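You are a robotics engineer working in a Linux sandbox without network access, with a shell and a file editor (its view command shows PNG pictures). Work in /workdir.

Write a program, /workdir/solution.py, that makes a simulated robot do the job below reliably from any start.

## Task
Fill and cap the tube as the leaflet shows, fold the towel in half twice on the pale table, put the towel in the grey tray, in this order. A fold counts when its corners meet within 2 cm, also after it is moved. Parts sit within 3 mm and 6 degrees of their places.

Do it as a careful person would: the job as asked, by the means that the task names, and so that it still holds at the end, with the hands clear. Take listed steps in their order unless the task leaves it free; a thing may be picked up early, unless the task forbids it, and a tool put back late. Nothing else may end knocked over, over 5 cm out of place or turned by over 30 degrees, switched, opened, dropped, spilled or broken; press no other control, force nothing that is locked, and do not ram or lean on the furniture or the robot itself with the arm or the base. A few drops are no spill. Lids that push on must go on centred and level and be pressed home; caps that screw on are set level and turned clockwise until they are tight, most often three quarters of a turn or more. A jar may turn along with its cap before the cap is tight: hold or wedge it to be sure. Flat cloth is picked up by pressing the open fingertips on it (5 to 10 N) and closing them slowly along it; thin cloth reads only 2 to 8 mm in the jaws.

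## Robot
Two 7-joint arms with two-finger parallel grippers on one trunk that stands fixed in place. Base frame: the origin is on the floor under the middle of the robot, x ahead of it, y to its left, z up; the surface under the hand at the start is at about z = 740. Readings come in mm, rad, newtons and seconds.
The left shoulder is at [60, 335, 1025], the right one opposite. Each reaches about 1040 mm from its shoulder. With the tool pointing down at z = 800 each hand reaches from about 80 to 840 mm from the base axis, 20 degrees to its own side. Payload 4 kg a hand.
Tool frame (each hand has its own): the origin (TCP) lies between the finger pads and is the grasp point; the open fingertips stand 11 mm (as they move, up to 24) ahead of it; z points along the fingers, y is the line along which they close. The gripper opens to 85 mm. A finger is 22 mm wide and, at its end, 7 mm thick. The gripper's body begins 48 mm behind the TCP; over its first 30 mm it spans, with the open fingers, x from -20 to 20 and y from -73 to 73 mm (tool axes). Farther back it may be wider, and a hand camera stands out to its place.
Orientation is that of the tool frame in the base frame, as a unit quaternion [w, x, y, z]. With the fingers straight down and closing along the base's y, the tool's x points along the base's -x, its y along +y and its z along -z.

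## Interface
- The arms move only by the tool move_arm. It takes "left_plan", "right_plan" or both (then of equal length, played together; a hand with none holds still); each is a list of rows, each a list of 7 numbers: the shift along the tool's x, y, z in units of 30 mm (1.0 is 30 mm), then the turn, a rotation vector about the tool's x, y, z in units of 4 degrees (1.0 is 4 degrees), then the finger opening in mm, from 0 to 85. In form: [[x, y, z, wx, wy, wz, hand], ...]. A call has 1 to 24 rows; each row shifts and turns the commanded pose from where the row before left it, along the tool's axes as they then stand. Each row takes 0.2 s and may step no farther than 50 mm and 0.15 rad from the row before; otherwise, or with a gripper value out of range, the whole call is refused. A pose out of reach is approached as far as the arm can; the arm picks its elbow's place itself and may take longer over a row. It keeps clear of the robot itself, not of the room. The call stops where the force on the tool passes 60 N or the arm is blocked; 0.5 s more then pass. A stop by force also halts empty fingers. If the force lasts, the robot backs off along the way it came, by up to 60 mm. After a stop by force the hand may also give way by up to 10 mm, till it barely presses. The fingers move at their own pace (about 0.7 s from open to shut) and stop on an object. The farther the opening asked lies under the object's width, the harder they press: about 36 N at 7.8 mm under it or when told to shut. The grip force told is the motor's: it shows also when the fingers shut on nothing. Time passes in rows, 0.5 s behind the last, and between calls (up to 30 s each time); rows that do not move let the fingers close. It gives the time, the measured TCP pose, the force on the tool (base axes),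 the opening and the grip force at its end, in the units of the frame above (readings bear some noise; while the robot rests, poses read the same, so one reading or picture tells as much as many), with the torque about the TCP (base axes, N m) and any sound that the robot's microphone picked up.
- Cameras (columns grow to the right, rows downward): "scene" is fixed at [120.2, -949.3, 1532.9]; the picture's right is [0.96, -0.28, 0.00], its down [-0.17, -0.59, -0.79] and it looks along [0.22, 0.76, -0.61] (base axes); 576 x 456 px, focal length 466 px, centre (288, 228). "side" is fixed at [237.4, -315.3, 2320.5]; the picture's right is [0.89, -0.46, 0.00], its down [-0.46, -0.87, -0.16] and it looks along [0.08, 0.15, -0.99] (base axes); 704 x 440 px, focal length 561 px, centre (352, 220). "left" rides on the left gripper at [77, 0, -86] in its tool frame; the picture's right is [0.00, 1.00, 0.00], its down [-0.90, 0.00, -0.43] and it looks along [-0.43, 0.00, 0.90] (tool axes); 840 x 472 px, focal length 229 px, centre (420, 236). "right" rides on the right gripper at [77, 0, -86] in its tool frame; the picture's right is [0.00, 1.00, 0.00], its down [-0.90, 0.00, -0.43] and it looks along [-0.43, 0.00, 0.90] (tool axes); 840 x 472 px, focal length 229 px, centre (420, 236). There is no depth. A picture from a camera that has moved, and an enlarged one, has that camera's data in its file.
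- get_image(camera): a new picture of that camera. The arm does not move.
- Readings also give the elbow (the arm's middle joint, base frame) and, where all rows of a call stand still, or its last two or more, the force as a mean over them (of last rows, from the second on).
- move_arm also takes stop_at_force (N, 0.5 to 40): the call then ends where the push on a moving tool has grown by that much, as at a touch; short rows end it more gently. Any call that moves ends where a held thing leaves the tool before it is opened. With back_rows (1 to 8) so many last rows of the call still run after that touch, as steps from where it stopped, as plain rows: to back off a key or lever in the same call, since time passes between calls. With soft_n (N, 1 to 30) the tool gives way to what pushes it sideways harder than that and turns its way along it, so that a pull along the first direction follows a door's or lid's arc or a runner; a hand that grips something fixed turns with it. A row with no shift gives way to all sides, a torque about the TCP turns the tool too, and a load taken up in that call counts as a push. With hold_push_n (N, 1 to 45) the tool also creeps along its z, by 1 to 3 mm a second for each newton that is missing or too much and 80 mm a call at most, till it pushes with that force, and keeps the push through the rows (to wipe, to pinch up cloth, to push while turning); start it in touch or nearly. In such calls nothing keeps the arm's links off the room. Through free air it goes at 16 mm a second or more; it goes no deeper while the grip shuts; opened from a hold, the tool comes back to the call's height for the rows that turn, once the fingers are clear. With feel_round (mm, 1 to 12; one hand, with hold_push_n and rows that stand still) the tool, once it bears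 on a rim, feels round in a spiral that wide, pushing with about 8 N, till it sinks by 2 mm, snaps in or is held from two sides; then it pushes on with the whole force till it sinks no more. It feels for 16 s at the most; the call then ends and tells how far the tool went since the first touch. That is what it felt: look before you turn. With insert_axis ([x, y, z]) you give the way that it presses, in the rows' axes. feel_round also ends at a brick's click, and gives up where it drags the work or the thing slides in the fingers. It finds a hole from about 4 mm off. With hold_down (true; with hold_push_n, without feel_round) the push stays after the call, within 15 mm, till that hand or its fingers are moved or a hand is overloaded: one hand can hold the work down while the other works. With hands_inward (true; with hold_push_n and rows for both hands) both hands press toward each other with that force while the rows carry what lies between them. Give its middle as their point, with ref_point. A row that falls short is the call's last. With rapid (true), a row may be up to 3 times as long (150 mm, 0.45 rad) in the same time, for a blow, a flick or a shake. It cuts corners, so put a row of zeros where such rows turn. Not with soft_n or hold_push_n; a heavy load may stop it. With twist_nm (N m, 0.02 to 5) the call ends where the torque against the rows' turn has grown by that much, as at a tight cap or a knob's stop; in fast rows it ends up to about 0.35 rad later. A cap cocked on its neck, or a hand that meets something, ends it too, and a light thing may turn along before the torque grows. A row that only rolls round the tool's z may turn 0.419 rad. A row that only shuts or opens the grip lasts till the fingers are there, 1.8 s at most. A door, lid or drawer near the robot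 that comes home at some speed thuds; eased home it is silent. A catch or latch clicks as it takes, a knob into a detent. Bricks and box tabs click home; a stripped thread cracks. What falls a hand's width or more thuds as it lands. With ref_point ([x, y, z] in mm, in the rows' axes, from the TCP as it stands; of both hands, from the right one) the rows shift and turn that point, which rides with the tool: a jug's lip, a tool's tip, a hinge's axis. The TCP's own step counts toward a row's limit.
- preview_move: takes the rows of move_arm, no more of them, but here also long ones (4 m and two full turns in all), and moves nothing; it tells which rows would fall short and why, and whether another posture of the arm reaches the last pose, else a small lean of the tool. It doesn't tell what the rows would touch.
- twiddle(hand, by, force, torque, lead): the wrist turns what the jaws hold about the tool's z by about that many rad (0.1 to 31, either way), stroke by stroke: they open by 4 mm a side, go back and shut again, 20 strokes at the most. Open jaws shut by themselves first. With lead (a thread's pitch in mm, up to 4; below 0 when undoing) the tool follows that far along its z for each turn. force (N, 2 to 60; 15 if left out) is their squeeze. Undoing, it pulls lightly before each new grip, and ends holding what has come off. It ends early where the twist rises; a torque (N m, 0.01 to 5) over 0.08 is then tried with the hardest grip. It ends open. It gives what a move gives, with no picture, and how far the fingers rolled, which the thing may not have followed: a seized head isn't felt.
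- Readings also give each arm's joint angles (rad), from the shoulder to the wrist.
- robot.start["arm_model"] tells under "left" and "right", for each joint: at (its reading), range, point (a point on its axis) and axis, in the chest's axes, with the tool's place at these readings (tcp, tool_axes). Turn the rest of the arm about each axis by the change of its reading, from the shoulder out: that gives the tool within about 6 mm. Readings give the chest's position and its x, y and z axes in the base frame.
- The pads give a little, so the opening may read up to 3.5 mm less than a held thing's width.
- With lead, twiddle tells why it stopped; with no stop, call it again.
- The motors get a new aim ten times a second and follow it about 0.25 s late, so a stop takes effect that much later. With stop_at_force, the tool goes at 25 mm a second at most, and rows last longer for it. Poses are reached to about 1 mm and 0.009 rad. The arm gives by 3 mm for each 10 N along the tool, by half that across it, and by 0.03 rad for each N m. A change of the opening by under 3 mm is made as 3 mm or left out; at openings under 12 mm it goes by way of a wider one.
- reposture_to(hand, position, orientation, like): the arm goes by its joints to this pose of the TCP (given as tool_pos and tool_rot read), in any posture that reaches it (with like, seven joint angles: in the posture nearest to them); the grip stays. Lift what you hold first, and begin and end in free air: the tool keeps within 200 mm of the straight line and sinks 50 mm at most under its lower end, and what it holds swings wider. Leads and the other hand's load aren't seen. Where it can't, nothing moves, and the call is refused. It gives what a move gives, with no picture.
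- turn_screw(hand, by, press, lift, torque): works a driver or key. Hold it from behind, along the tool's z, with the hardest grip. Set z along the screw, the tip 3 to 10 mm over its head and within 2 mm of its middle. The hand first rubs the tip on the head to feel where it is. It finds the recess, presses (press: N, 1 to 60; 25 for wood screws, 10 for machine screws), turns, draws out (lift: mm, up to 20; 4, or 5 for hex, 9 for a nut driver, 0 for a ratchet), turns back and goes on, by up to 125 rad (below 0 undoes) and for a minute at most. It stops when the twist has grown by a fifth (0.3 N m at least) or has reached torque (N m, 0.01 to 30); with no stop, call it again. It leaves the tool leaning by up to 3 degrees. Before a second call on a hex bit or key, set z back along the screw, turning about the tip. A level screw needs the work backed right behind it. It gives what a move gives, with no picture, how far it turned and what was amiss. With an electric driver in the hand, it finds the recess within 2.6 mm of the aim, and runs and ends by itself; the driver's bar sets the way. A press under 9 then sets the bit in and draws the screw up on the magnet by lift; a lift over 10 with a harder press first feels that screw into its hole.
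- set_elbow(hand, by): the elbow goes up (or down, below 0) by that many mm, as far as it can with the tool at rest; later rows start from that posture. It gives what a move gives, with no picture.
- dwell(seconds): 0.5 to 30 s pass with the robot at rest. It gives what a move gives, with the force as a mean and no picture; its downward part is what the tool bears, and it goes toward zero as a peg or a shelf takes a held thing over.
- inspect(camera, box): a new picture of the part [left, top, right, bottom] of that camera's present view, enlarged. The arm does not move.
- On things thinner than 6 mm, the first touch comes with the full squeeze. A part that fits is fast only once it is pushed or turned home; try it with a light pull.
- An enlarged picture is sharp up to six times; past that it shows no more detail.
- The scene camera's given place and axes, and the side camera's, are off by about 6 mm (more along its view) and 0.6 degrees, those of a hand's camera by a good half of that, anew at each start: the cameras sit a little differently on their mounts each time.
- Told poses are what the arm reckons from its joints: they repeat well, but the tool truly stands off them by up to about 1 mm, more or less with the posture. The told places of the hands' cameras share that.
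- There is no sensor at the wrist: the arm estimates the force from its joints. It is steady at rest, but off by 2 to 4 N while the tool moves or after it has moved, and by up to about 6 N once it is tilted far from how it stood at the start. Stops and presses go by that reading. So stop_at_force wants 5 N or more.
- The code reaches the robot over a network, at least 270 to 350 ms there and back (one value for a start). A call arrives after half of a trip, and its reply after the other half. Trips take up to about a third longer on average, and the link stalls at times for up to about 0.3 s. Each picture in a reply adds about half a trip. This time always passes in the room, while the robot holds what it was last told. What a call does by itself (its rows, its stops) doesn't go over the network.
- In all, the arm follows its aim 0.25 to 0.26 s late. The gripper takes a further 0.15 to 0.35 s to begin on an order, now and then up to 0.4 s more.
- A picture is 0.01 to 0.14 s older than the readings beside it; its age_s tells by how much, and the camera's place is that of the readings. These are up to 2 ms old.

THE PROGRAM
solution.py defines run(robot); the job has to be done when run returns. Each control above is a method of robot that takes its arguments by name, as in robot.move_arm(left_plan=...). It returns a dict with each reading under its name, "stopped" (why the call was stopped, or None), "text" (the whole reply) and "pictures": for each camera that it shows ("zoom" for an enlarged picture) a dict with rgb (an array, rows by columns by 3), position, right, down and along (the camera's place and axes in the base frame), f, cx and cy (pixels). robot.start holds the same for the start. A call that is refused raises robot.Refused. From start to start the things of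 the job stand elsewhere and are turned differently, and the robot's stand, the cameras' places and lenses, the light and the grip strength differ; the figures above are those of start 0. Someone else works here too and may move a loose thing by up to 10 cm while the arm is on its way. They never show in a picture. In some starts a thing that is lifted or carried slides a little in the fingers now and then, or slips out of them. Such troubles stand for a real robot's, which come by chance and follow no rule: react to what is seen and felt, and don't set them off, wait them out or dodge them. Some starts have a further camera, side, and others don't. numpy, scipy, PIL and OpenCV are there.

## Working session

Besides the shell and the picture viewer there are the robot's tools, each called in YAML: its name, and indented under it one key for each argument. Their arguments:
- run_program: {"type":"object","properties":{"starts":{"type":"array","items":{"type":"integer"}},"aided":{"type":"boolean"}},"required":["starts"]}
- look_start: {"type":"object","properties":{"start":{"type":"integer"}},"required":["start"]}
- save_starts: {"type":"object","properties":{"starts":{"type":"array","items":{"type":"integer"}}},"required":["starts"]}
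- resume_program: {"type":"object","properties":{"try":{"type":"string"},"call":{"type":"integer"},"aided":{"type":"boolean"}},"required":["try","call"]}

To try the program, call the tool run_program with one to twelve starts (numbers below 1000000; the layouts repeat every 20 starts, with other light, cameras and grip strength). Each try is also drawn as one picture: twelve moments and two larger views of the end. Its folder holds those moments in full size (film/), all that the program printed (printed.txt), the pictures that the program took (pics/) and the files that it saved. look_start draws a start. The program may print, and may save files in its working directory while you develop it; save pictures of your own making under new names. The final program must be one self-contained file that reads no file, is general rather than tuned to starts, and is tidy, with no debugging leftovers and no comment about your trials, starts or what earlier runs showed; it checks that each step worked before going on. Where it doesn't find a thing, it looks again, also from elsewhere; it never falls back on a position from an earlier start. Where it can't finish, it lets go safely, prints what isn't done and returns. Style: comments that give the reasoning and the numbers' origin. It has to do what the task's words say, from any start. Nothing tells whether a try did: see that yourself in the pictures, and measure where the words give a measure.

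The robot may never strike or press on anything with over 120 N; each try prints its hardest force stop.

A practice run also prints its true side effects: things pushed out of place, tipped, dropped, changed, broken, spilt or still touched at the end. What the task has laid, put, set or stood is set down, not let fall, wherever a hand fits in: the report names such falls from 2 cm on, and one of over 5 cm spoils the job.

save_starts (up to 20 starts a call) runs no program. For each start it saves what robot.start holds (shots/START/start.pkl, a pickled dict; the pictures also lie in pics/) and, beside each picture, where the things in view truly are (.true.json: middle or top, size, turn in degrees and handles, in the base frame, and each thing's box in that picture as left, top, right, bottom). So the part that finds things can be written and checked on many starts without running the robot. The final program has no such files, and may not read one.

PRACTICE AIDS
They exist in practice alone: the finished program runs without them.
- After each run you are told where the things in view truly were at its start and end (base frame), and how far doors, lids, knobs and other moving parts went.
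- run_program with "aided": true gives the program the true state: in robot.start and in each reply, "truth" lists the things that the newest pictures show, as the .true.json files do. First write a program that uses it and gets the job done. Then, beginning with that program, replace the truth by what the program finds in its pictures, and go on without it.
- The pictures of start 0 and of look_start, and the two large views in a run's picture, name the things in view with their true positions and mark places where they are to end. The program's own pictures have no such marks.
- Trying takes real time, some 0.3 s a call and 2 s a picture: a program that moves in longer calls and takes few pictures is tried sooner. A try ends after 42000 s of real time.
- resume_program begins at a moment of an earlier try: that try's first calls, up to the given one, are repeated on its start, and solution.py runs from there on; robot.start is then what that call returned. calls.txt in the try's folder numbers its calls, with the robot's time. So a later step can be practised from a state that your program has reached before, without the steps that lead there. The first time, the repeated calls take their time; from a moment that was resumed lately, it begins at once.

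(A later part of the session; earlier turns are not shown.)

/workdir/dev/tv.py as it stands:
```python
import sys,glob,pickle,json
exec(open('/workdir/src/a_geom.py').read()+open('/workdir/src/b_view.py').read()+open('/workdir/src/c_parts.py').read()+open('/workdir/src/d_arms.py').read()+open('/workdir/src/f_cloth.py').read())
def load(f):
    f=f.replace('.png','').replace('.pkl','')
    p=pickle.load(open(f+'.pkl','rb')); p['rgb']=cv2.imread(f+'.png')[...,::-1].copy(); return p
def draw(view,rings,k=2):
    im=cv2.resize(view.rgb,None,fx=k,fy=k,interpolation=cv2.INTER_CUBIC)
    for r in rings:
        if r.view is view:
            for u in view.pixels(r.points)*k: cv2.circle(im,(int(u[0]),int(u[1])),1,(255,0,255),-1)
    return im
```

```bash
cd /workdir; cat src/zdev.py dev/x37.py dev/x36.py dev/res.py dev/build.sh dev/lg.sh dev/pv.py; ls runs | tail -15
```

```text
# ================= dev wrapper
import pickle, traceback, time
class Rec:
    def __init__(s, robot):
        s.r=robot; s.start=robot.start; s.log=[]; s.n=0; s.last=robot.start; s.truth=robot.start.get('truth',[]); s.Refused=robot.Refused; s.f=open('log.txt','w'); s.t0=time.time()
    def __getattr__(s,name):
        def call(**kw):
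            if s.last["time_s"]>LIMIT[0]: raise SystemError("time limit")
            r=getattr(s.r,name)(**kw); s.n+=1
            if 'time_s' in r: s.last=r
            s.truth=r.get('truth',s.truth)
            s.log.append((name,kw,{k:v for k,v in r.items() if k!='pictures'}))
            for cam,p in (r.get('pictures') or {}).items():
                nm='%03d_%s'%(s.n,cam if cam!='zoom' else kw['camera']+'z'); cv2.imwrite(nm+'.png',p['rgb'][...,::-1])
                pickle.dump(dict({k:v for k,v in p.items() if k!='rgb'},truth=s.truth,state={k:v for k,v in s.last.items() if k not in('pictures','truth','text')}),open(nm+'.pkl','wb'))
            extra=[l for l in r.get('text','').split('\n') if l and not l.startswith(('left_','right_','chest','time_s','left joints','right joints'))] if name in('move_arm','reposture_to','set_elbow') else []
            if extra: print('   #%d'%s.n,' / '.join(e[:170] for e in extra),file=s.f,flush=True)
            return r
        return call
def fmt(a):
    if isinstance(a,Tip): return '<%d,%d a%d r%d/%d%s>'%(*a.p.round(),a.angle,*a.runs,' C' if a.clean else '')
    if isinstance(a,Part):
        nm,h={'Shuttle':('practice shuttle',42.5),'HeldShuttle':('practice shuttle',42.5),'Tube':('clear tube',89.5),'Cap':('pull cap',13.5)}[type(a).__name__]
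        c=a.foot+h*a.axis; T=[t for t in REC.truth if t['name']==nm]; o='%s t%.1f'%(c.round(1),a.tilt)+(' seen%s'%a.shares.round(1) if hasattr(a,'shares') else '')
        if T:
            t=min(T,key=lambda t:length(c-t['centre'])); o+=' ERR %s t%d'%((c-t['centre']).round(1),t['tilt'])
        return o
    if isinstance(a,(np.ndarray,float)): return str(np.round(a,1))
    if isinstance(a,str) and 'time_s' in a: return ''
    return str(a)
def note(*a):
    try: _note(*a)
    except Exception as e: print('noteerr',repr(e),a,file=REC.f,flush=True)
def _note(*a):
    L=REC.last; o='#%d t%.0f '%(REC.n,L['time_s'])+' '.join(map(fmt,a))
    if a[0] in('inserted','end','touch','felt','hooked','drawn','levelled','push','eased','open','LOST','tube down','tube gripped'):
        T=[t for t in REC.truth if t['name']=='clear tube']
        o+=' tcp%s F%s w%s'%(L['left_tool_pos'],L['left_force'],L['left_grip_width'])
        if T:
            c=np.array(T[0]['centre']); o+=' tube%s t%d'%(c.astype(int),T[0]['tilt'])
            o+=''.join(' %s%s t%d'%(t['name'][:2],(np.array(t['centre'])-[c[0],c[1],0]).astype(int),t['tilt']) for t in REC.truth if t['name'] in(('practice shuttle','pull cap') if a[0] in('inserted','end','LOST') else ('pull cap',)) and (a[0]=='LOST' or length((t['centre']-c)[:2])<30))
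    if str(a[0])[0]=='@':
        T=[t for t in REC.truth if t['name']=='towel']
        if T: o+=' | '+' '.join('%d,%d,%d'%(c[0],c[1],c[2]-743) for c in T[0]['own_corners'])
        if T and a[0] in('@FOLD2','@TRAY','@MOVED'):
            c=np.array(T[0]['own_corners']); o+=' MAX %.0f'%max(length((p-q)[:2]) for p in c for q in c)
        if a[0] in('@pinched','@lifted','@down','@opened','@hanging','@SHORT'):
            o+=' | '+' '.join('%s %d,%d,%d w%.1f/%d'%(h[0],*(np.round(L[h+'_tool_pos'])-[0,0,767]),L[h+'_grip_width'],L[h+'_gripper_force']) for h in HANDS if h in [x for x in a if isinstance(x,str)] or a[0] in('@down','@hanging','@SHORT'))
    print(o,file=REC.f,flush=True)
def GATE(tip): return True
DEV=True; LIMIT=[420]
def run(robot):
    global REC
    REC=Rec(robot)
    try: job(REC)
    except Exception as e:
        print('EXC',repr(e)); traceback.print_exc(file=REC.f)
    finally: pickle.dump(REC.log,open('log.pkl','wb')); REC.f.flush()
def resumed(robot):
    t=robot.start['time_s']; st=STATES[min(STATES,key=lambda k:abs(k-t))]; REC.n=st['n']
    print('STATE',st,file=REC.f); print('resumed at',t,list(STATES),file=REC.f)
    arms=Arms(robot); arms.yaw=dict(st['yaw']); arms.opening=dict(st['opening']); arms.mount={h:np.array(v) for h,v in st['mount'].items()}
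    def box(c,half,a): return Box(np.array(c)+np.array(half)*[[1,1],[1,-1],[-1,-1],[-1,1]]@np.array([toward(a),toward(a+90)]))
    class T: foot=np.array(st['tube'])
    j=TowelJob(arms,box(*st['board']),T); j.tray=box(*st['tray']); j.far,j.left=st['far'],st['left']; j.limit=j.far; LIMIT[0]+=t; j.leaflet=np.array(st['leaflet'][0]),unit(st['leaflet'][1])
    note('lane',j.far,j.left)
    return j,st['stage']
def true_corners():
    return np.array([t for t in REC.truth if t['name']=='towel'][0]['own_corners'],float)
def GATE(tip):
    C=true_corners(); a=np.argmax(C[:,2]); ok=length(C[3-a][:2]-tip.p)<15
    if not ok: note('gated',tip)
    return ok
def closeups(j,c,ahead):
    v=j.hover("right",c[1]+[-15,15],830,-45); j.arms.enlarge("right",v,[at(c[1],755)],50)
def packet(j):
    o=Outline(j.hover("right",(j.far-125,j.left-130),1030,-90),CLOTH+15); r=o.corners
    c=[o.corner_at(r[i],unit(r[i-1]-r[i]),unit(r[i-3]-r[i])) for i in range(4)]
    c=np.array([r[i] if q is None else q for i,q in enumerate(c)])
    note('corners',*c,'sides',np.linalg.norm(c-np.roll(c,-1,0),axis=1),'box',2*Box(o.points).half,'fill',100*o.area/np.prod(2*Box(o.points).half),'creases',o.creases(10),o.creases(16))
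    ahead=unit(c[0]+c[3]-c[1]-c[2]); note('AHEAD',heading(ahead)); return c,ahead
def carry(j,grip,opening,d,free,push,drop,end_lean=(0,0),layers=4):
    g=grip.to_base([0,0,finger_reach(4)])[:2]
    j.reach_over({"right":grip},opening)
    j.pinch({"right":grip},opening,layers,push)
    P=lambda along,h,l=(0,0): tips_at(g+along*d,h,grip.yaw,l)
    j.go({"right":[P(70,100),P(110,free+60),P(free+20,free+45)]},22)
    note('@hanging'); j.rest()
    j.go({"right":[P(free+25,free-2),P(free-30,free-22),P(30,55),P(0,drop,end_lean)]},15)
    note('@down')
    j.arms.fingers(["right"],[25,35,45,55]); j.let_go(["right"],80)
def variant(j,name,c,ahead):
    side=left_of(ahead); size=length(c[0]+c[3]-c[1]-c[2])/2
    if name=='taco':
        b=unit(ahead-side); d=unit(c[3]-c[1])
        carry(j,tips_at(c[1]+31*b,0,heading(b)),84,d,length(c[3]-c[1])-20,8,8,layers=1)
    elif name=='far':
        carry(j,tips_at((c[0]+c[3])/2-20*ahead,0,heading(ahead)-90,-6*ahead),80,-ahead,size-50,10,22)
    elif name=='lean':
        carry(j,tips_at((c[1]+c[2])/2+24*ahead+15*side,0,heading(ahead)-90,13*ahead),84,ahead,size-56,10,16,6*ahead)
    elif name=='ridge':
        carry(j,tips_at((c[1]+c[2])/2+55*ahead+15*side,8,heading(ahead)-90),84,ahead,size-87,10,20)
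    note('@MOVED',name)
def job(robot):
    global ROUNDS,ATTEMPTS,YAWS
    LIMIT[0]=500
    ROUNDS=1; ATTEMPTS=2; YAWS=(-250,-205,-70,-160,-290,-115)
    arms=Arms(robot)
    arms.go("right", Pose([400, -400, 1080], -10))
    tj=TubeJob(arms); tj.survey(); tj.stand_tube()
    j=TowelJob(arms,tj.board,tj.tube)
    k=int(abs(true_corners()).sum())%4
    order=[('taco','far','lean','ridge'),('far','lean','taco','ridge'),('lean','taco','ridge','far'),('taco','ridge','lean','far')][k]
    j.survey(); j.spread(); j.first_fold(); j.second_fold(); j.park_left(90)
    for name in order:
        c,ahead=packet(j); closeups(j,c,ahead)
        variant(j,name,c,ahead)
        C=true_corners()
        if max(length((p-q)[:2]) for p in C for q in C)>60: break
    c,ahead=packet(j); closeups(j,c,ahead)
    # top layer alone?
    b=unit(ahead-left_of(ahead))
    for opening in (36,46):
        grip=tips_at(c[1]+50*b,10,heading(b)-90)
        j.reach_over({"right":grip},opening)
        if j.pinch({"right":grip},opening,4,5): break
    note('@tail',*j.lay_tail(-250).tips)
def job(robot):
    global ROUNDS,ATTEMPTS,YAWS
    LIMIT[0]=720
    ROUNDS=1; ATTEMPTS=2; YAWS=(-250,-205,-70,-160,-290,-115)
    arms=Arms(robot)
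    arms.go("right", Pose([400, -400, 1080], -10))
    tj=TubeJob(arms)
    try: tj.run()
    except Failed as e:
        note('TUBEFAIL',e); tj.withdraw()
    TowelJob(arms,tj.board,tj.tube).run()
STATES={256.6: {'mount': {'left': [-3.0, 2.545, -3.5500000000000003, -0.1, -0.0, 0.2], 'right': [-1.9, 1.7, 0.4, -0.0, -0.0, 0.1]}, 'tray': ([426.1, -509.8], [158.1, 103.1], -2.0), 'far': 555.0, 'left': 1.9, 'leaflet': ([735.0, -110.0], [1.0, -0.1]), 'board': ([450.0, 217.0], [155, 95], -7.0), 'tube': [545.0, 127.0, 837.0], 'yaw': {'left': 9.984162332183278, 'right': -90.0}, 'opening': {'left': 50.0, 'right': 50.0}, 'n': 99, 'stage': 'laid'}, 172.5: {'mount': {'left': [-4.3, 4.6129999999999995, -0.79, 0.2, 0.1, 0.2], 'right': [-2.1, -0.7, -2.6, -0.1, -0.1, -0.0]}, 'tray': ([386.0, -486.0], [158.0, 103.0], -0.0), 'far': 509.4, 'left': 58.1, 'leaflet': ([593.0, -110.0], [1.0, 0.2]), 'board': ([368.0, 235.0], [155, 95], -1.0), 'tube': [450.0, 183.0, 837.0], 'yaw': {'left': 10.554812165814404, 'right': -89.91901657954148}, 'opening': {'left': 50.0, 'right': 50.0}, 'n': 77, 'stage': 'laid'}}
#!/bin/bash
cd /workdir; cat src/[a-g]_*.py src/zdev.py dev/res.py dev/$1.py > solution.py; python -m pyflakes solution.py 2>/dev/null | grep -v "imported but\|redefinition"; python -c "import solution"
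#!/bin/bash
# usage: lg.sh run from-regex starts...
r=$1; p=$2; shift 2
for s in "$@"; do echo "== $s"; sed -n "/$p/,\$p" runs/${r}_start$s/log.txt | grep -vE "^#[0-9]+ t[0-9]+ (tube|count|dz|search|room)|^  File|^    [a-z~^]|^     |^Trace|force on the tool changed" | cut -c1-${W:-200}; done
"""usage: pv.py out cols scale regex rundir...   plan views of the pictures at log lines matching regex"""
exec(open('/workdir/dev/tv.py').read())
import re,os
def plan_img(f,z=745,k=0.6,low=(170,-480),high=(650,190),label='',mount=None):
    p=load(f); v=View(p) if mount is None else View(p,mount)
    low,high=np.array(low),np.array(high)
    im=v.plan(v.rgb,z,low,high,0)[::-1,::-1].copy()   # up = +x, left = +y
    im=cv2.resize(im,None,fx=k,fy=k,interpolation=cv2.INTER_AREA)
    im=np.uint8(255*(im/255.)**0.7)
    def px(q): return tuple(np.int32(((high-np.array(q[:2]))*k)[::-1]))
    for t in p['truth']:
        if t['name']=='towel':
            for i,c in enumerate(t['own_corners']):
                if c[2]<900:
                    q=v.on_level(v.pixels(np.array(c)),z); cv2.circle(im,px(q),2,(255,0,0),-1); cv2.putText(im,str(i),tuple(np.add(px(q),(3,-2))),0,0.4,(255,255,0),1)
    cv2.putText(im,label,(2,11),0,0.4,(255,0,0),1)
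    return im
if __name__=='__main__':
    out,cols,k,rx=sys.argv[1],int(sys.argv[2]),float(sys.argv[3]),sys.argv[4]
    ims=[]
    for d in sys.argv[5:]:
        for l in open(f'/workdir/runs/{d}/log.txt'):
            if re.search(rx,l) and l.startswith('#'):
                n=int(l.split()[0][1:]); f=glob.glob(f'/workdir/runs/{d}/{n:03d}_*.pkl')
                if f: ims.append(plan_img(f[0],k=k,label=d[-2:]+' '+' '.join(l.split()[0:1]+l.split()[2:4])))
    while len(ims)%cols: ims.append(ims[0]*0)
    cv2.imwrite(out,np.vstack([np.hstack(ims[i:i+cols]) for i in range(0,len(ims),cols)])[...,::-1]); print(len(ims))
036_start70
036_start72
036_start73
037_start63
037_start71
037_start74
037_start75
037_start76
037_start77
037_start78
037_start79
037_start80
037_start81
037_start82
037_start88
```

```bash
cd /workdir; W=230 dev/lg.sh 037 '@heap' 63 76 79
```

```text
== 63
#23 t43 @heap <531,-230 a52 r111/114> <488,25 a120 r73/90> <429,19 a142 r61/70> | 365,-63,0 446,-25,1 437,15,27 530,-229,21
#25 t46 tip <534,-234 a51 r101/118>
#29 t60 @pinched right | 365,-63,0 446,-25,1 437,15,27 522,-219,30 | r 519,-215,-3 w2.8/33
#36 t79 @tail -250.3 <383,-129 a88 r139/93 C> d298 a24 e0 | 418,-317,0 384,-130,4 514,-463,58 404,-425,285
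#36 t79 gated <383,-129 a88 r139/93 C>
#36 t79 gated <383,-129 a88 r139/93 C>
#42 t97 @tail -205.0 <520,-286 a100 r60/136 C> d180 a15 e1 <441,-150 a100 r91/102 C> d278 a32 e1 <353,-175 a94 r66/89 C> d256 a1 e0 | 456,-324,0 352,-174,4 514,-390,54 404,-426,286
#42 t97 gated <353,-175 a94 r66/89 C>
#42 t97 gated <353,-175 a94 r66/89 C>
#42 t97 gated <520,-286 a100 r60/136 C>
#42 t97 gated <520,-286 a100 r60/136 C>
#42 t97 gated <441,-150 a100 r91/102 C>
#42 t97 gated <441,-150 a100 r91/102 C>
#48 t115 @tail -69.9 <358,-163 a90 r695/93 C> d269 a16 e0 | 444,-169,0 455,-261,0 334,-379,44 407,-427,288
#48 t115 gated <358,-163 a90 r695/93 C>
#48 t115 gated <358,-163 a90 r695/93 C>
#54 t134 @tail -159.8 <406,-158 a102 r99/96 C> d267 a31 e0 | 475,-275,0 356,-239,4 452,-344,46 408,-426,287
#54 t134 gated <406,-158 a102 r99/96 C>
#54 t134 gated <406,-158 a102 r99/96 C>
#60 t153 @tail -290.2 <382,-122 a89 r142/90 C> d305 a31 e0 <382,-122 a89 r142/90 C> d305 a58 e1 | 370,-309,0 383,-122,4 466,-491,47 405,-428,289
#60 t153 gated <382,-122 a89 r142/90 C>
#60 t153 gated <382,-122 a89 r142/90 C>
#67 t174 @tail -114.9 <498,-209 a102 r110/78 C> d236 a8 e1 <351,-205 a107 r61/70 C> d227 a11 e0 | 481,-221,0 412,-286,0 353,-331,55 405,-424,287
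#67 t174 gated <498,-209 a102 r110/78 C>
#67 t174 gated <351,-205 a107 r61/70 C>
#67 t174 gated <498,-209 a102 r110/78 C>
#67 t174 gated <351,-205 a107 r61/70 C>
#74 t189 @heap <344,-200 a105 r61/67 C> <334,-350 a109 r123/114 C> <490,-385 a99 r70/95 C> | 482,-221,0 405,-283,0 358,-296,33 550,-289,18
#76 t194 tip <338,-204 a96 r67/68 C>
#79 t202 @pinched right | 482,-215,0 402,-264,0 358,-275,34 551,-293,19 | r 363,-208,3 w8.4/33
#86 t222 @tail -250.2 <491,-220 a88 r75/140 C> d223 a49 e0 <491,-220 a88 r75/140 C> d223 a39 e1 <328,-272 a107 r66/102 C> d173 a11 e0 | 378,-398,137 395,-424,170 389,-190,7 490,-221,0
#86 t222 gated <491,-220 a88 r75/140 C>
#86 t222 gated <491,-220 a88 r75/140 C>
#86 t222 gated <328,-272 a107 r66/102 C>
#86 t222 gated <328,-272 a107 r66/102 C>
#92 t239 @tail -204.7 <430,-142 a82 r77/114 C> d286 a56 e0 <430,-142 a82 r77/114 C> d286 a26 e1 | 379,-446,144 407,-425,171 339,-249,0 430,-145,9
#92 t239 gated <430,-142 a82 r77/114 C>
#92 t239 gated <430,-142 a82 r77/114 C>
#98 t258 @tail -70.0 <485,-211 a96 r90/281 C> d230 a15 e1 | 456,-455,136 417,-413,174 426,-224,0 338,-248,2
#98 t258 gated <485,-211 a96 r90/281 C>
#98 t258 gated <485,-211 a96 r90/281 C>
#104 t275 @tail -159.7 <345,-169 a89 r574/106 C> d265 a28 e0 | 410,-473,140 417,-416,173 387,-268,0 345,-169,1
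#104 t275 gated <345,-169 a89 r574/106 C>
#104 t275 gated <345,-169 a89 r574/106 C>
#110 t294 @tail -290.0 | 368,-412,148 397,-439,173 386,-250,0 487,-185,16
#117 t316 @tail -115.2 <475,-211 a108 r89/169 C> d227 a21 e1 <320,-227 a92 r78/99 C> d216 a0 e0 | 426,-476,140 421,-411,175 387,-239,0 319,-226,0
#117 t316 gated <320,-227 a92 r78/99 C>
#117 t316 gated <320,-227 a92 r78/99 C>
#117 t316 gated <475,-211 a108 r89/169 C>
#117 t316 gated <475,-211 a108 r89/169 C>
<run_path>.Failed: the towel could not be spread
== 76
#27 t50 @heap <517,-279 a65 r8/109> <456,-43 a103 r61/88 C> <319,-216 a61 r8/83> | 330,-134,0 404,-87,0 406,-62,17 520,-284,2
#29 t54 tip <525,-287 a76 r60/109 C>
#32 t62 @pinched right | 330,-134,0 404,-87,0 406,-62,16 524,-283,9 | r 511,-266,-3 w4.8/37
#39 t81 @tail -250.6 <392,-155 a92 r111/71 C> d271 a53 e0 <392,-155 a92 r111/71 C> d271 a39 e1 | 474,-198,19 391,-154,4 478,-469,59 396,-410,271
#39 t81 gated <392,-155 a92 r111/71 C>
#39 t81 gated <392,-155 a92 r111/71 C>
#45 t99 @tail -204.7 <499,-215 a96 r121/243 C> d230 a6 e1 | 389,-170,0 347,-194,4 452,-380,61 390,-420,270
#45 t99 gated <499,-215 a96 r121/243 C>
#45 t99 gated <499,-215 a96 r121/243 C>
#51 t118 @tail -69.7 | 404,-286,0 447,-220,0 332,-359,66 415,-446,266
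#57 t136 @tail -160.1 <441,-153 a75 r125/326 C> d275 a12 e1 <334,-195 a95 r190/118 C> d243 a1 e0 | 330,-193,0 385,-263,0 424,-333,71 390,-434,271
#60 t142 @corner left <335,-193 a93 r198/130 C> | 331,-192,0 385,-263,0 428,-352,50 389,-493,226
#63 t149 @pinched left | 346,-188,0 384,-264,-1 426,-351,50 389,-493,226 | l 354,-204,1 w4.0/37
#65 t155 @lifted left right | 403,-18,336 389,-36,99 427,-288,156 398,-352,356 | l 404,-35,336 w4.0/38 r 405,-368,337 w4.0/37
#66 t159 @taut 395.2 [0.5, 2.1, 0.4] | 402,-24,336 385,-51,98 533,-396,168 398,-420,356
#68 t164 @hanging | 603,-18,267 580,-43,30 729,-380,96 598,-404,288 | l 600,-35,267 w4.0/38 r 606,-420,269 w4.0/38
#70 t167 @sheet 1 [580.  -37.4] <565,-24 a116 r132/8> | 407,-19,106 566,-42,0 591,-362,3 402,-402,127
#72 t174 @hanging | 604,-22,267 587,-39,29 710,-335,103 598,-401,288 | l 601,-39,267 w4.0/37 r 605,-417,268 w4.0/37
#74 t177 @sheet 1 [580.  -37.4] <572,-21 a104 r142/8> | 407,-19,107 569,-40,0 568,-341,6 402,-402,126
#84 t206 @tail -290.4 <490,-179 a89 r121/339 C> d261 a13 e1 <376,-169 a93 r298/121 C> d258 a14 e0 | 369,-225,6 375,-166,7 462,-429,58 408,-410,272
#84 t206 gated <490,-179 a89 r121/339 C>
#84 t206 gated <376,-169 a93 r298/121 C>
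#84 t206 gated <490,-179 a89 r121/339 C>
#84 t206 gated <376,-169 a93 r298/121 C>
#91 t227 @tail -114.7 | 410,-262,0 405,-248,-1 441,-304,73 396,-446,264
#98 t242 @heap <424,-140 a66 r94/8> <465,-395 a114 r86/79> <523,-285 a92 r70/8> | 410,-261,-1 404,-248,-1 421,-295,19 505,-305,37
#100 t246 tip <424,-141 a69 r93/8>
#103 t254 @pinched right | 406,-259,-1 396,-228,10 420,-294,19 528,-212,9 | r 426,-165,0 w8.0/35
#110 t273 @tail -250.0 | 458,-411,200 438,-400,245 407,-256,0 334,-293,3
#116 t292 @tail -205.1 | 444,-384,205 412,-387,245 366,-245,23 338,-336,0
#122 t311 @tail -69.6 | 337,-440,207 372,-460,246 434,-340,0 472,-354,0
#128 t329 @tail -160.2 | 356,-360,209 356,-400,244 364,-339,0 397,-334,0
#134 t348 @tail -290.0 | 483,-404,206 460,-398,241 370,-244,0 357,-306,0
#141 t369 @tail -115.1 | 327,-421,200 351,-449,238 416,-375,0 466,-370,7
<run_path>.Failed: the towel could not be spread
== 79
#24 t48 @heap <561,-229 a76 r63/104 C> <463,0 a116 r106/73> <337,-168 a71 r8/77> | 354,-103,0 428,-50,0 429,-19,13 560,-228,2
#26 t52 tip <562,-230 a83 r66/105 C>
#29 t60 @pinched right | 354,-103,0 428,-50,0 429,-21,14 560,-227,12 | r 544,-214,-3 w5.3/30
#36 t79 @tail -250.3 <449,-118 a98 r91/104 C> d262 a13 e1 <356,-113 a92 r86/89 C> d268 a14 e0 | 415,-292,0 360,-113,9 492,-391,70 398,-361,273
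#36 t79 gated <356,-113 a92 r86/89 C>
#36 t79 gated <449,-118 a98 r91/104 C>
#36 t79 gated <356,-113 a92 r86/89 C>
#36 t79 gated <449,-118 a98 r91/104 C>
#42 t96 @tail -205.1 <350,-164 a100 r59/100 C> d219 a7 e0 | 463,-243,0 351,-165,9 492,-338,66 388,-370,270
#42 t96 gated <350,-164 a100 r59/100 C>
#42 t96 gated <350,-164 a100 r59/100 C>
#48 t114 @tail -70.0 <478,-115 a106 r68/64 C> d270 a10 e1 | 383,-148,31 485,-115,9 414,-396,47 415,-396,267
#48 t114 gated <478,-115 a106 r68/64 C>
#48 t114 gated <478,-115 a106 r68/64 C>
#54 t130 @tail -159.8 <522,-306 a111 r199/64 C> d136 a11 e1 | 458,-134,0 474,-214,0 361,-355,56 388,-386,274
#54 t130 gated <522,-306 a111 r199/64 C>
#54 t130 gated <522,-306 a111 r199/64 C>
#60 t151 @tail -290.2 <361,-95 a82 r186/100 C> d282 a40 e0 <361,-95 a82 r186/100 C> d282 a42 e1 | 404,-228,0 322,-177,0 475,-347,64 409,-358,273
#60 t151 gated <361,-95 a82 r186/100 C>
#60 t151 gated <361,-95 a82 r186/100 C>
#67 t173 @tail -115.1 | 444,-126,0 484,-186,0 369,-357,54 397,-397,270
#74 t188 @heap <394,-365 a105 r84/126 C> <357,-142 a113 r74/89> <351,-278 a167 r104/8> | 440,-126,0 480,-185,0 349,-263,37 539,-188,25
#76 t192 tip <388,-357 a110 r81/102 C>
#79 t200 @pinched right | 420,-136,0 479,-184,1 352,-274,37 539,-195,27 | r 403,-336,1 w8.8/30
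#86 t218 @tail -249.9 | 452,-433,77 427,-437,31 498,-372,188 396,-489,124
#92 t236 @tail -204.7 | 477,-395,78 435,-404,25 498,-336,162 433,-468,110
#98 t256 @tail -69.9 | 345,-326,77 398,-411,11 372,-325,53 462,-309,94
#104 t274 @tail -159.8 | 442,-328,73 367,-336,3 495,-347,43 449,-435,90
#110 t292 @tail -290.0 | 420,-451,73 439,-359,0 363,-476,49 329,-395,86
#117 t312 @tail -114.9 | 416,-318,71 391,-366,3 464,-301,44 464,-381,81
<run_path>.Failed: the towel could not be spread
```

```bash
cd /workdir; python dev/pv.py view/t63.png 6 0.62 '@tail|@heap' 037_start63
```

```text
18
```

View /workdir/view/t63.png

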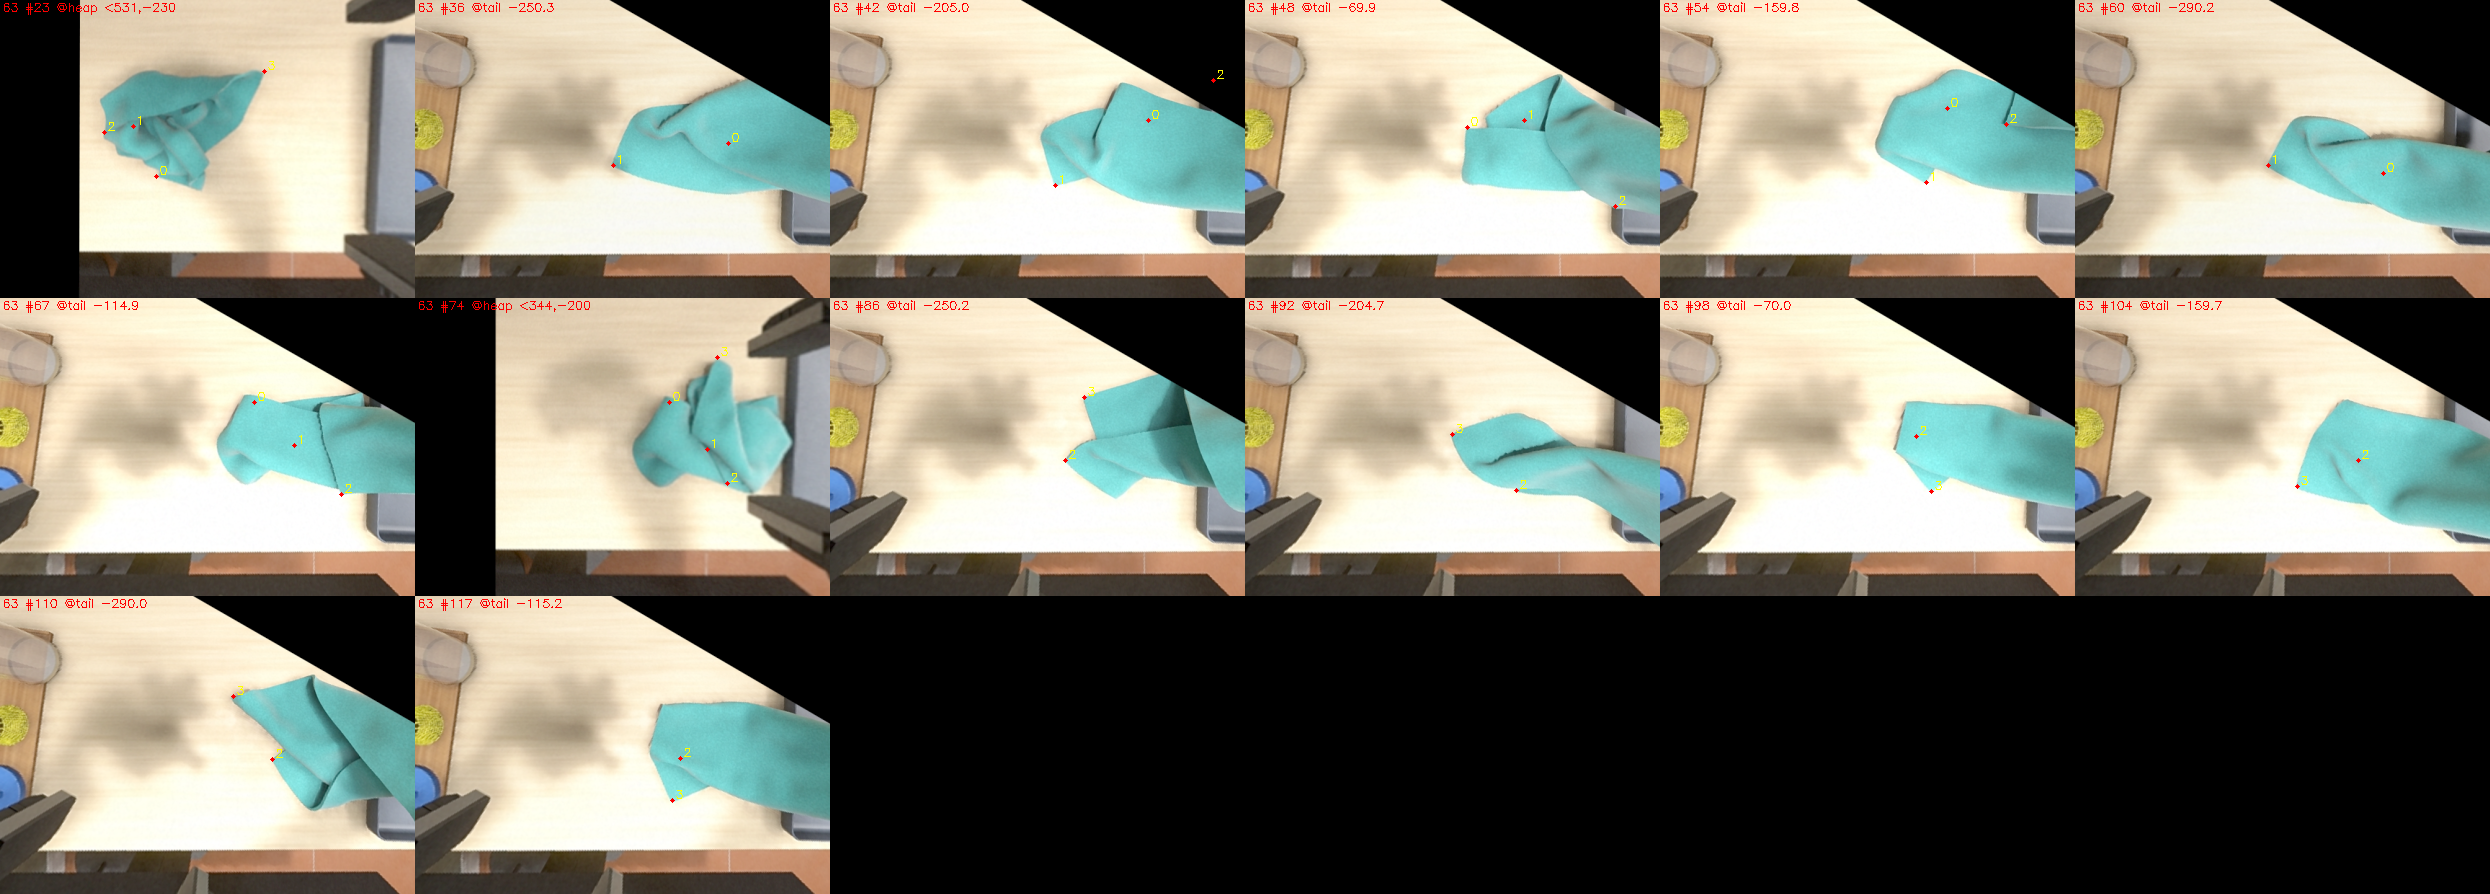

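```bash
cd /workdir; for s in 71 80 88 74 75 77 78 81 82; do echo == $s; grep -E "@laid|@pinched left right|@pinched right left|@landed|@down|@FOLD1" runs/037_start$s/log.txt | head -7 | cut -c1-210; done
```

```text
== 71
#59 t128 @laid <536,-417 a74 r103/73 C> <578,-331 a109 r8/8> <564,28 a89 r290/388 C> <285,-3 a90 r349/299 C> | 561,28,0 289,-4,9 455,-329,0 502,-342,38
#66 t145 @pinched left right | 562,14,-1 299,-17,13 453,-330,0 513,-323,40 | l 303,-17,1 w4.3/42 r 546,12,1 w3.1/43
#73 t160 @landed <324,32 a94 r213/243 C> <308,-239 a85 r251/298 C> | 579,-235,190 579,26,206 318,33,0 318,-240,2
#76 t165 @landed <321,34 a94 r164/103 C> <312,-238 a87 r265/154 C> | 401,-238,64 418,21,82 318,33,0 317,-240,2
#77 t169 @down | 348,-230,10 358,30,27 312,33,0 310,-239,2 | l 358,29,15 w4.3/42 r 349,-217,16 w2.7/42
#79 t173 @FOLD1 | 362,-230,25 380,33,26 312,33,0 311,-239,2
== 80
#58 t129 @laid <268,-355 a24 r95/470> <352,-390 a92 r135/107 C> <484,-417 a87 r123/141 C> <567,33 a90 r282/353 C> <295,59 a89 r461/293 C> | 294,58,0 566,32,0 479,-378,41 273,-383,13
#66 t152 @pinched left right | 296,46,-2 562,22,-1 493,-379,34 221,-362,0 | l 310,43,1 w4.4/28 r 550,22,2 w4.0/28
#73 t166 @landed <308,58 a89 r220/260 C> <307,-212 a92 r252/282 C> | 580,55,190 581,-210,191 306,-215,0 309,62,0
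#76 t171 @landed <310,59 a92 r167/99 C> <308,-214 a91 r246/127 C> | 403,60,66 401,-204,67 306,-215,0 309,62,0
#77 t175 @down | 348,63,12 345,-203,12 301,-216,0 299,60,0 | l 346,53,16 w4.4/28 r 344,-190,15 w3.6/28
#79 t178 @FOLD1 | 360,66,19 363,-204,13 300,-215,0 299,61,0
#93 t217 @pinched left right | 361,51,20 366,-211,30 304,-197,1 302,43,0 | l 318,-199,1 w4.4/28 r 499,-196,1 w13.2/28
== 88
#58 t140 @laid <234,-354 a39 r8/98> <266,-356 a57 r91/8> <360,-324 a77 r150/73 C> <561,51 a93 r278/322 C> <292,76 a91 r414/274 C> | 291,78,0 565,53,0 401,-252,0 238,-342,2
#66 t165 @pinched left right | 293,64,-1 565,38,-1 401,-251,0 247,-342,0 | l 309,63,2 w3.1/31 r 548,40,0 w4.0/43
#73 t181 @landed <302,77 a88 r215/271 C> <322,-194 a92 r236/258 C> | 579,79,191 581,-188,195 320,-198,0 302,79,0
#76 t187 @landed <303,78 a90 r165/86 C> <320,-195 a91 r242/140 C> | 394,87,66 415,-179,69 320,-198,0 302,79,0
#77 t190 @down | 339,85,12 357,-183,15 317,-200,0 293,77,0 | l 340,73,15 w2.8/30 r 355,-167,15 w4.0/43
#79 t194 @FOLD1 | 352,86,33 379,-185,12 317,-200,0 298,79,0
== 74
#70 t153 @laid <180,-380 a96 r40/62> <218,-390 a94 r77/36> <300,-423 a91 r130/111 C> <420,-441 a95 r475/127 C> <494,16 a92 r268/270 C> <215,27 a91 r391/276 C> <171,-323 a86 r62/64 C> | 217,26,0 492,16,0 418,-37
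#77 t170 @pinched left right | 218,11,0 490,5,0 436,-379,43 173,-352,-12 | l 232,11,0 w3.3/44 r 477,6,2 w3.9/43
#84 t185 @landed <261,50 a87 r236/267 C> <264,-226 a90 r262/303 C> | 536,42,193 537,-227,192 267,-228,0 266,49,0
#87 t190 @landed <265,50 a88 r169/74 C> <266,-227 a90 r253/143 C> | 354,54,68 358,-215,68 267,-228,0 266,49,0
#88 t194 @down | 301,55,14 302,-215,13 261,-230,0 259,46,0 | l 301,43,15 w2.7/43 r 301,-202,15 w3.9/44
#90 t198 @FOLD1 | 261,54,6 259,-216,10 261,-230,0 258,47,0
#104 t238 @pinched left right | 260,32,5 263,-215,33 265,-214,3 257,25,0 | l 278,-215,3 w6.3/27 r 466,-210,3 w10.8/39
== 75
#57 t132 @laid <302,-359 a59 r8/371> <339,-441 a87 r192/86 C> <510,-469 a92 r37/189> <532,-431 a171 r145/8> <566,-31 a92 r287/409 C> <292,-17 a91 r352/278 C> | 292,-16,0 567,-30,0 510,-465,4 330,-450,28
#64 t150 @pinched left right | 290,-29,-1 564,-41,-1 525,-445,4 263,-423,24 | l 307,-29,1 w4.3/35 r 552,-41,2 w4.3/35
#71 t165 @landed <310,-1 a87 r230/264 C> <312,-275 a91 r255/296 C> | 580,-2,191 579,-274,190 311,-277,0 315,0,3
#74 t172 @landed <310,1 a86 r171/97 C> <313,-276 a93 r249/130 C> | 408,5,64 407,-266,67 311,-277,0 315,-1,3
#75 t175 @down | 349,9,11 350,-262,13 304,-277,0 306,-1,3 | l 346,-5,15 w4.0/35 r 349,-250,16 w4.0/35
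#77 t179 @FOLD1 | 310,9,15 307,-263,12 304,-277,0 306,-1,0
#93 t227 @pinched left right | 309,-14,12 309,-261,32 307,-262,3 306,-23,0 | l 321,-262,5 w6.9/22 r 512,-257,1 w13.2/35
== 77
#60 t145 @laid <309,-249 a57 r8/349> <349,-344 a48 r81/88> <528,-308 a96 r436/133 C> <564,91 a92 r278/248 C> <292,94 a92 r351/274 C> | 291,95,0 566,94,0 498,-344,4 312,-266,70
#67 t163 @pinched left right | 292,83,-1 565,83,0 517,-325,4 250,-297,13 | l 310,83,1 w4.1/40 r 551,81,1 w4.4/39
#74 t178 @landed <311,106 a90 r230/258 C> <314,-167 a90 r251/281 C> | 580,102,192 579,-166,192 311,-170,0 310,108,0
#77 t184 @landed <312,107 a91 r169/95 C> <314,-167 a91 r241/133 C> | 406,114,68 408,-156,67 311,-170,0 310,108,0
#78 t188 @down | 349,115,13 351,-154,13 306,-172,0 301,107,0 | l 348,99,15 w4.1/39 r 350,-141,15 w4.1/40
#80 t191 @FOLD1 | 308,115,13 307,-155,11 307,-172,0 301,107,0
#93 t224 @pinched left right | 309,93,13 310,-152,29 309,-155,2 302,84,0 | l 328,-154,1 w8.1/25 r 512,-147,1 w12.6/34
== 78
#99 t242 @laid <250,-355 a100 r8/410> <272,-380 a83 r92/60 C> <331,-464 a72 r218/96 C> <536,-461 a82 r67/222 C> <539,4 a90 r294/504 C> <262,14 a87 r426/296 C> | 263,13,0 539,4,0 523,-412,46 345,-353,6
#106 t261 @pinched left right | 265,1,-1 535,-8,-1 529,-394,37 347,-330,5 | l 279,1,1 w3.6/32 r 522,-8,0 w4.0/32
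#113 t275 @landed <308,23 a91 r212/255 C> <304,-254 a90 r256/293 C> | 579,20,193 579,-247,191 307,-255,0 311,23,0
#116 t281 @landed <309,24 a90 r163/72 C> <307,-254 a91 r257/146 C> | 402,23,68 399,-244,67 307,-255,0 311,23,0
#117 t284 @down | 345,26,13 343,-240,13 305,-256,0 308,20,0 | l 345,14,15 w3.6/32 r 343,-228,15 w3.6/32
#119 t288 @FOLD1 | 312,30,12 307,-240,15 305,-256,0 307,21,0
#133 t320 @pinched left right | 309,8,11 309,-237,30 309,-239,0 305,0,0 | l 323,-238,1 w7.2/26 r 513,-236,1 w12.4/30
== 81
#82 t181 @laid <242,-404 a357 r104/78> <337,-412 a87 r132/104 C> <458,-432 a88 r174/130 C> <535,14 a91 r273/273 C> <264,31 a88 r535/284 C> | 261,31,0 535,17,0 458,-395,41 252,-379,27
#89 t198 @pinched left right | 260,19,-2 529,6,1 473,-395,27 201,-368,0 | l 278,18,1 w4.4/26 r 521,6,1 w4.4/44
#96 t213 @landed <311,34 a91 r224/244 C> <313,-234 a91 r249/284 C> | 580,29,193 579,-235,195 308,-239,0 308,38,0
#99 t219 @landed <309,37 a89 r161/120 C> <313,-235 a93 r236/136 C> | 406,44,66 407,-220,70 309,-239,0 308,38,0
#100 t222 @down | 347,45,12 350,-217,16 308,-241,0 299,36,0 | l 346,30,15 w4.0/43 r 349,-211,15 w4.0/43
#102 t226 @FOLD1 | 304,43,15 315,-224,14 308,-242,0 299,36,0
#116 t266 @pinched left right | 303,19,13 317,-227,32 311,-226,3 299,12,0 | l 329,-226,3 w6.0/43 r 514,-213,1 w12.0/40
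== 82
#62 t150 @laid <219,-462 a31 r173/79> <335,-415 a81 r196/93 C> <419,-424 a11 r84/79> <494,-431 a109 r63/85 C> <525,-5 a91 r289/446 C> <252,6 a91 r390/276 C> | 254,9,0 529,-1,0 498,-430,4 231,-427,33
#70 t173 @pinched left right | 255,-3,-1 530,-14,-1 504,-419,4 233,-419,32 | l 270,-4,1 w2.9/43 r 510,-16,1 w4.1/43
#77 t189 @landed <301,16 a90 r234/246 C> <306,-255 a92 r242/283 C> | 573,15,192 572,-255,193 305,-258,0 302,19,0
#80 t194 @landed <301,18 a90 r177/73 C> <304,-255 a90 r247/147 C> | 395,23,67 401,-251,69 305,-258,0 302,19,0
#81 t198 @down | 338,24,14 342,-249,14 297,-258,0 300,18,0 | l 338,11,16 w2.9/44 r 340,-229,15 w4.1/44
#83 t202 @FOLD1 | 303,24,12 297,-244,15 297,-258,0 297,19,0
#96 t233 @pinched left right | 296,1,11 300,-243,34 300,-243,1 292,-4,0 | l 318,-244,2 w6.4/31 r 502,-237,3 w11.3/40
```

```bash
cd /workdir; ls runs/037_start71 | tr '\n' ' ' | cut -c1-900; echo; cat dev/crop.py; cat dev/mont.py; python dev/mont.py view/f1.png 2 0.9 runs/037_start71/080_left.png runs/037_start71/081_right.png runs/037_start80/080_left.png runs/037_start80/081_right.png runs/037_start75/078_left.png runs/037_start75/079_right.png
```

```text
002_left.pkl 002_left.png 004_left.pkl 004_left.png 006_left.pkl 006_left.png 008_left.pkl 008_left.png 010_left.pkl 010_left.png 011_leftz.pkl 011_leftz.png 015_right.pkl 015_right.png 018_right.pkl 018_right.png 021_right.pkl 021_right.png 023_right.pkl 023_right.png 026_right.pkl 026_right.png 028_right.pkl 028_right.png 030_right.pkl 030_right.png 040_left.pkl 040_left.png 043_left.pkl 043_left.png 053_left.pkl 053_left.png 059_right.pkl 059_right.png 062_left.pkl 062_left.png 063_right.pkl 063_right.png 072_left.pkl 072_left.png 073_right.pkl 073_right.png 075_left.pkl 075_left.png 076_right.pkl 076_right.png 080_left.pkl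 080_left.png 081_right.pkl 081_right.png 085_right.pkl 085_right.png calls.txt film film.png log.pkl log.txt pics printed.txt solution.py 

"""usage: crop.py out cols half k file:corner ...  crops round a true towel corner"""
exec(open('/workdir/dev/tv.py').read())
out,cols,half,k=sys.argv[1],int(sys.argv[2]),int(sys.argv[3]),float(sys.argv[4]); ims=[]
for a in sys.argv[5:]:
    f,c=a.split(':'); f=glob.glob('/workdir/runs/'+f+'_*.pkl')[0]; p=load(f); v=View(p)
    C=np.array([t for t in p['truth'] if t['name']=='towel'][0]['own_corners']); u=np.int32(v.pixels(C[int(c)]))
    im=cv2.copyMakeBorder(v.rgb,400,400,400,400,cv2.BORDER_CONSTANT)[u[1]+400-half:u[1]+400+half,u[0]+400-half:u[0]+400+half]
    im=cv2.resize(np.uint8(255*(im/255.)**0.8),None,fx=k,fy=k,interpolation=cv2.INTER_CUBIC)
    for i,q in enumerate((v.pixels(C)-u+half)*k): cv2.circle(im,(int(q[0]),int(q[1])),2,(255,0,0),-1); cv2.putText(im,str(i),(int(q[0])+3,int(q[1])),0,0.4,(255,255,0),1)
    cv2.putText(im,a[-16:],(2,11),0,0.4,(255,0,0),1); ims.append(im)
while len(ims)%cols: ims.append(ims[0]*0)
cv2.imwrite(out,np.vstack([np.hstack(ims[i:i+cols]) for i in range(0,len(ims),cols)])[...,::-1])
import sys
from PIL import Image, ImageDraw
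# usage: mont.py out cols scale files...
out,cols,scale=sys.argv[1],int(sys.argv[2]),float(sys.argv[3]); fs=sys.argv[4:]
ims=[]
for f in fs:
    rot=f.endswith('@'); f=f.rstrip('@')
    im=Image.open(f).convert('RGB')
    if rot: im=im.rotate(180)
    im=im.resize((int(im.width*scale),int(im.height*scale)),Image.LANCZOS)
    ImageDraw.Draw(im).text((4,4),'/'.join(f.split('/')[-3:]).replace('/pics','').replace('.png',''),fill=(255,0,255),font_size=13); ims.append(im)
w=max(i.width for i in ims);h=max(i.height for i in ims)
M=Image.new('RGB',(w*cols,h*((len(ims)+cols-1)//cols)))
for j,im in enumerate(ims): M.paste(im,((j%cols)*w,(j//cols)*h))
M.save(out)
```

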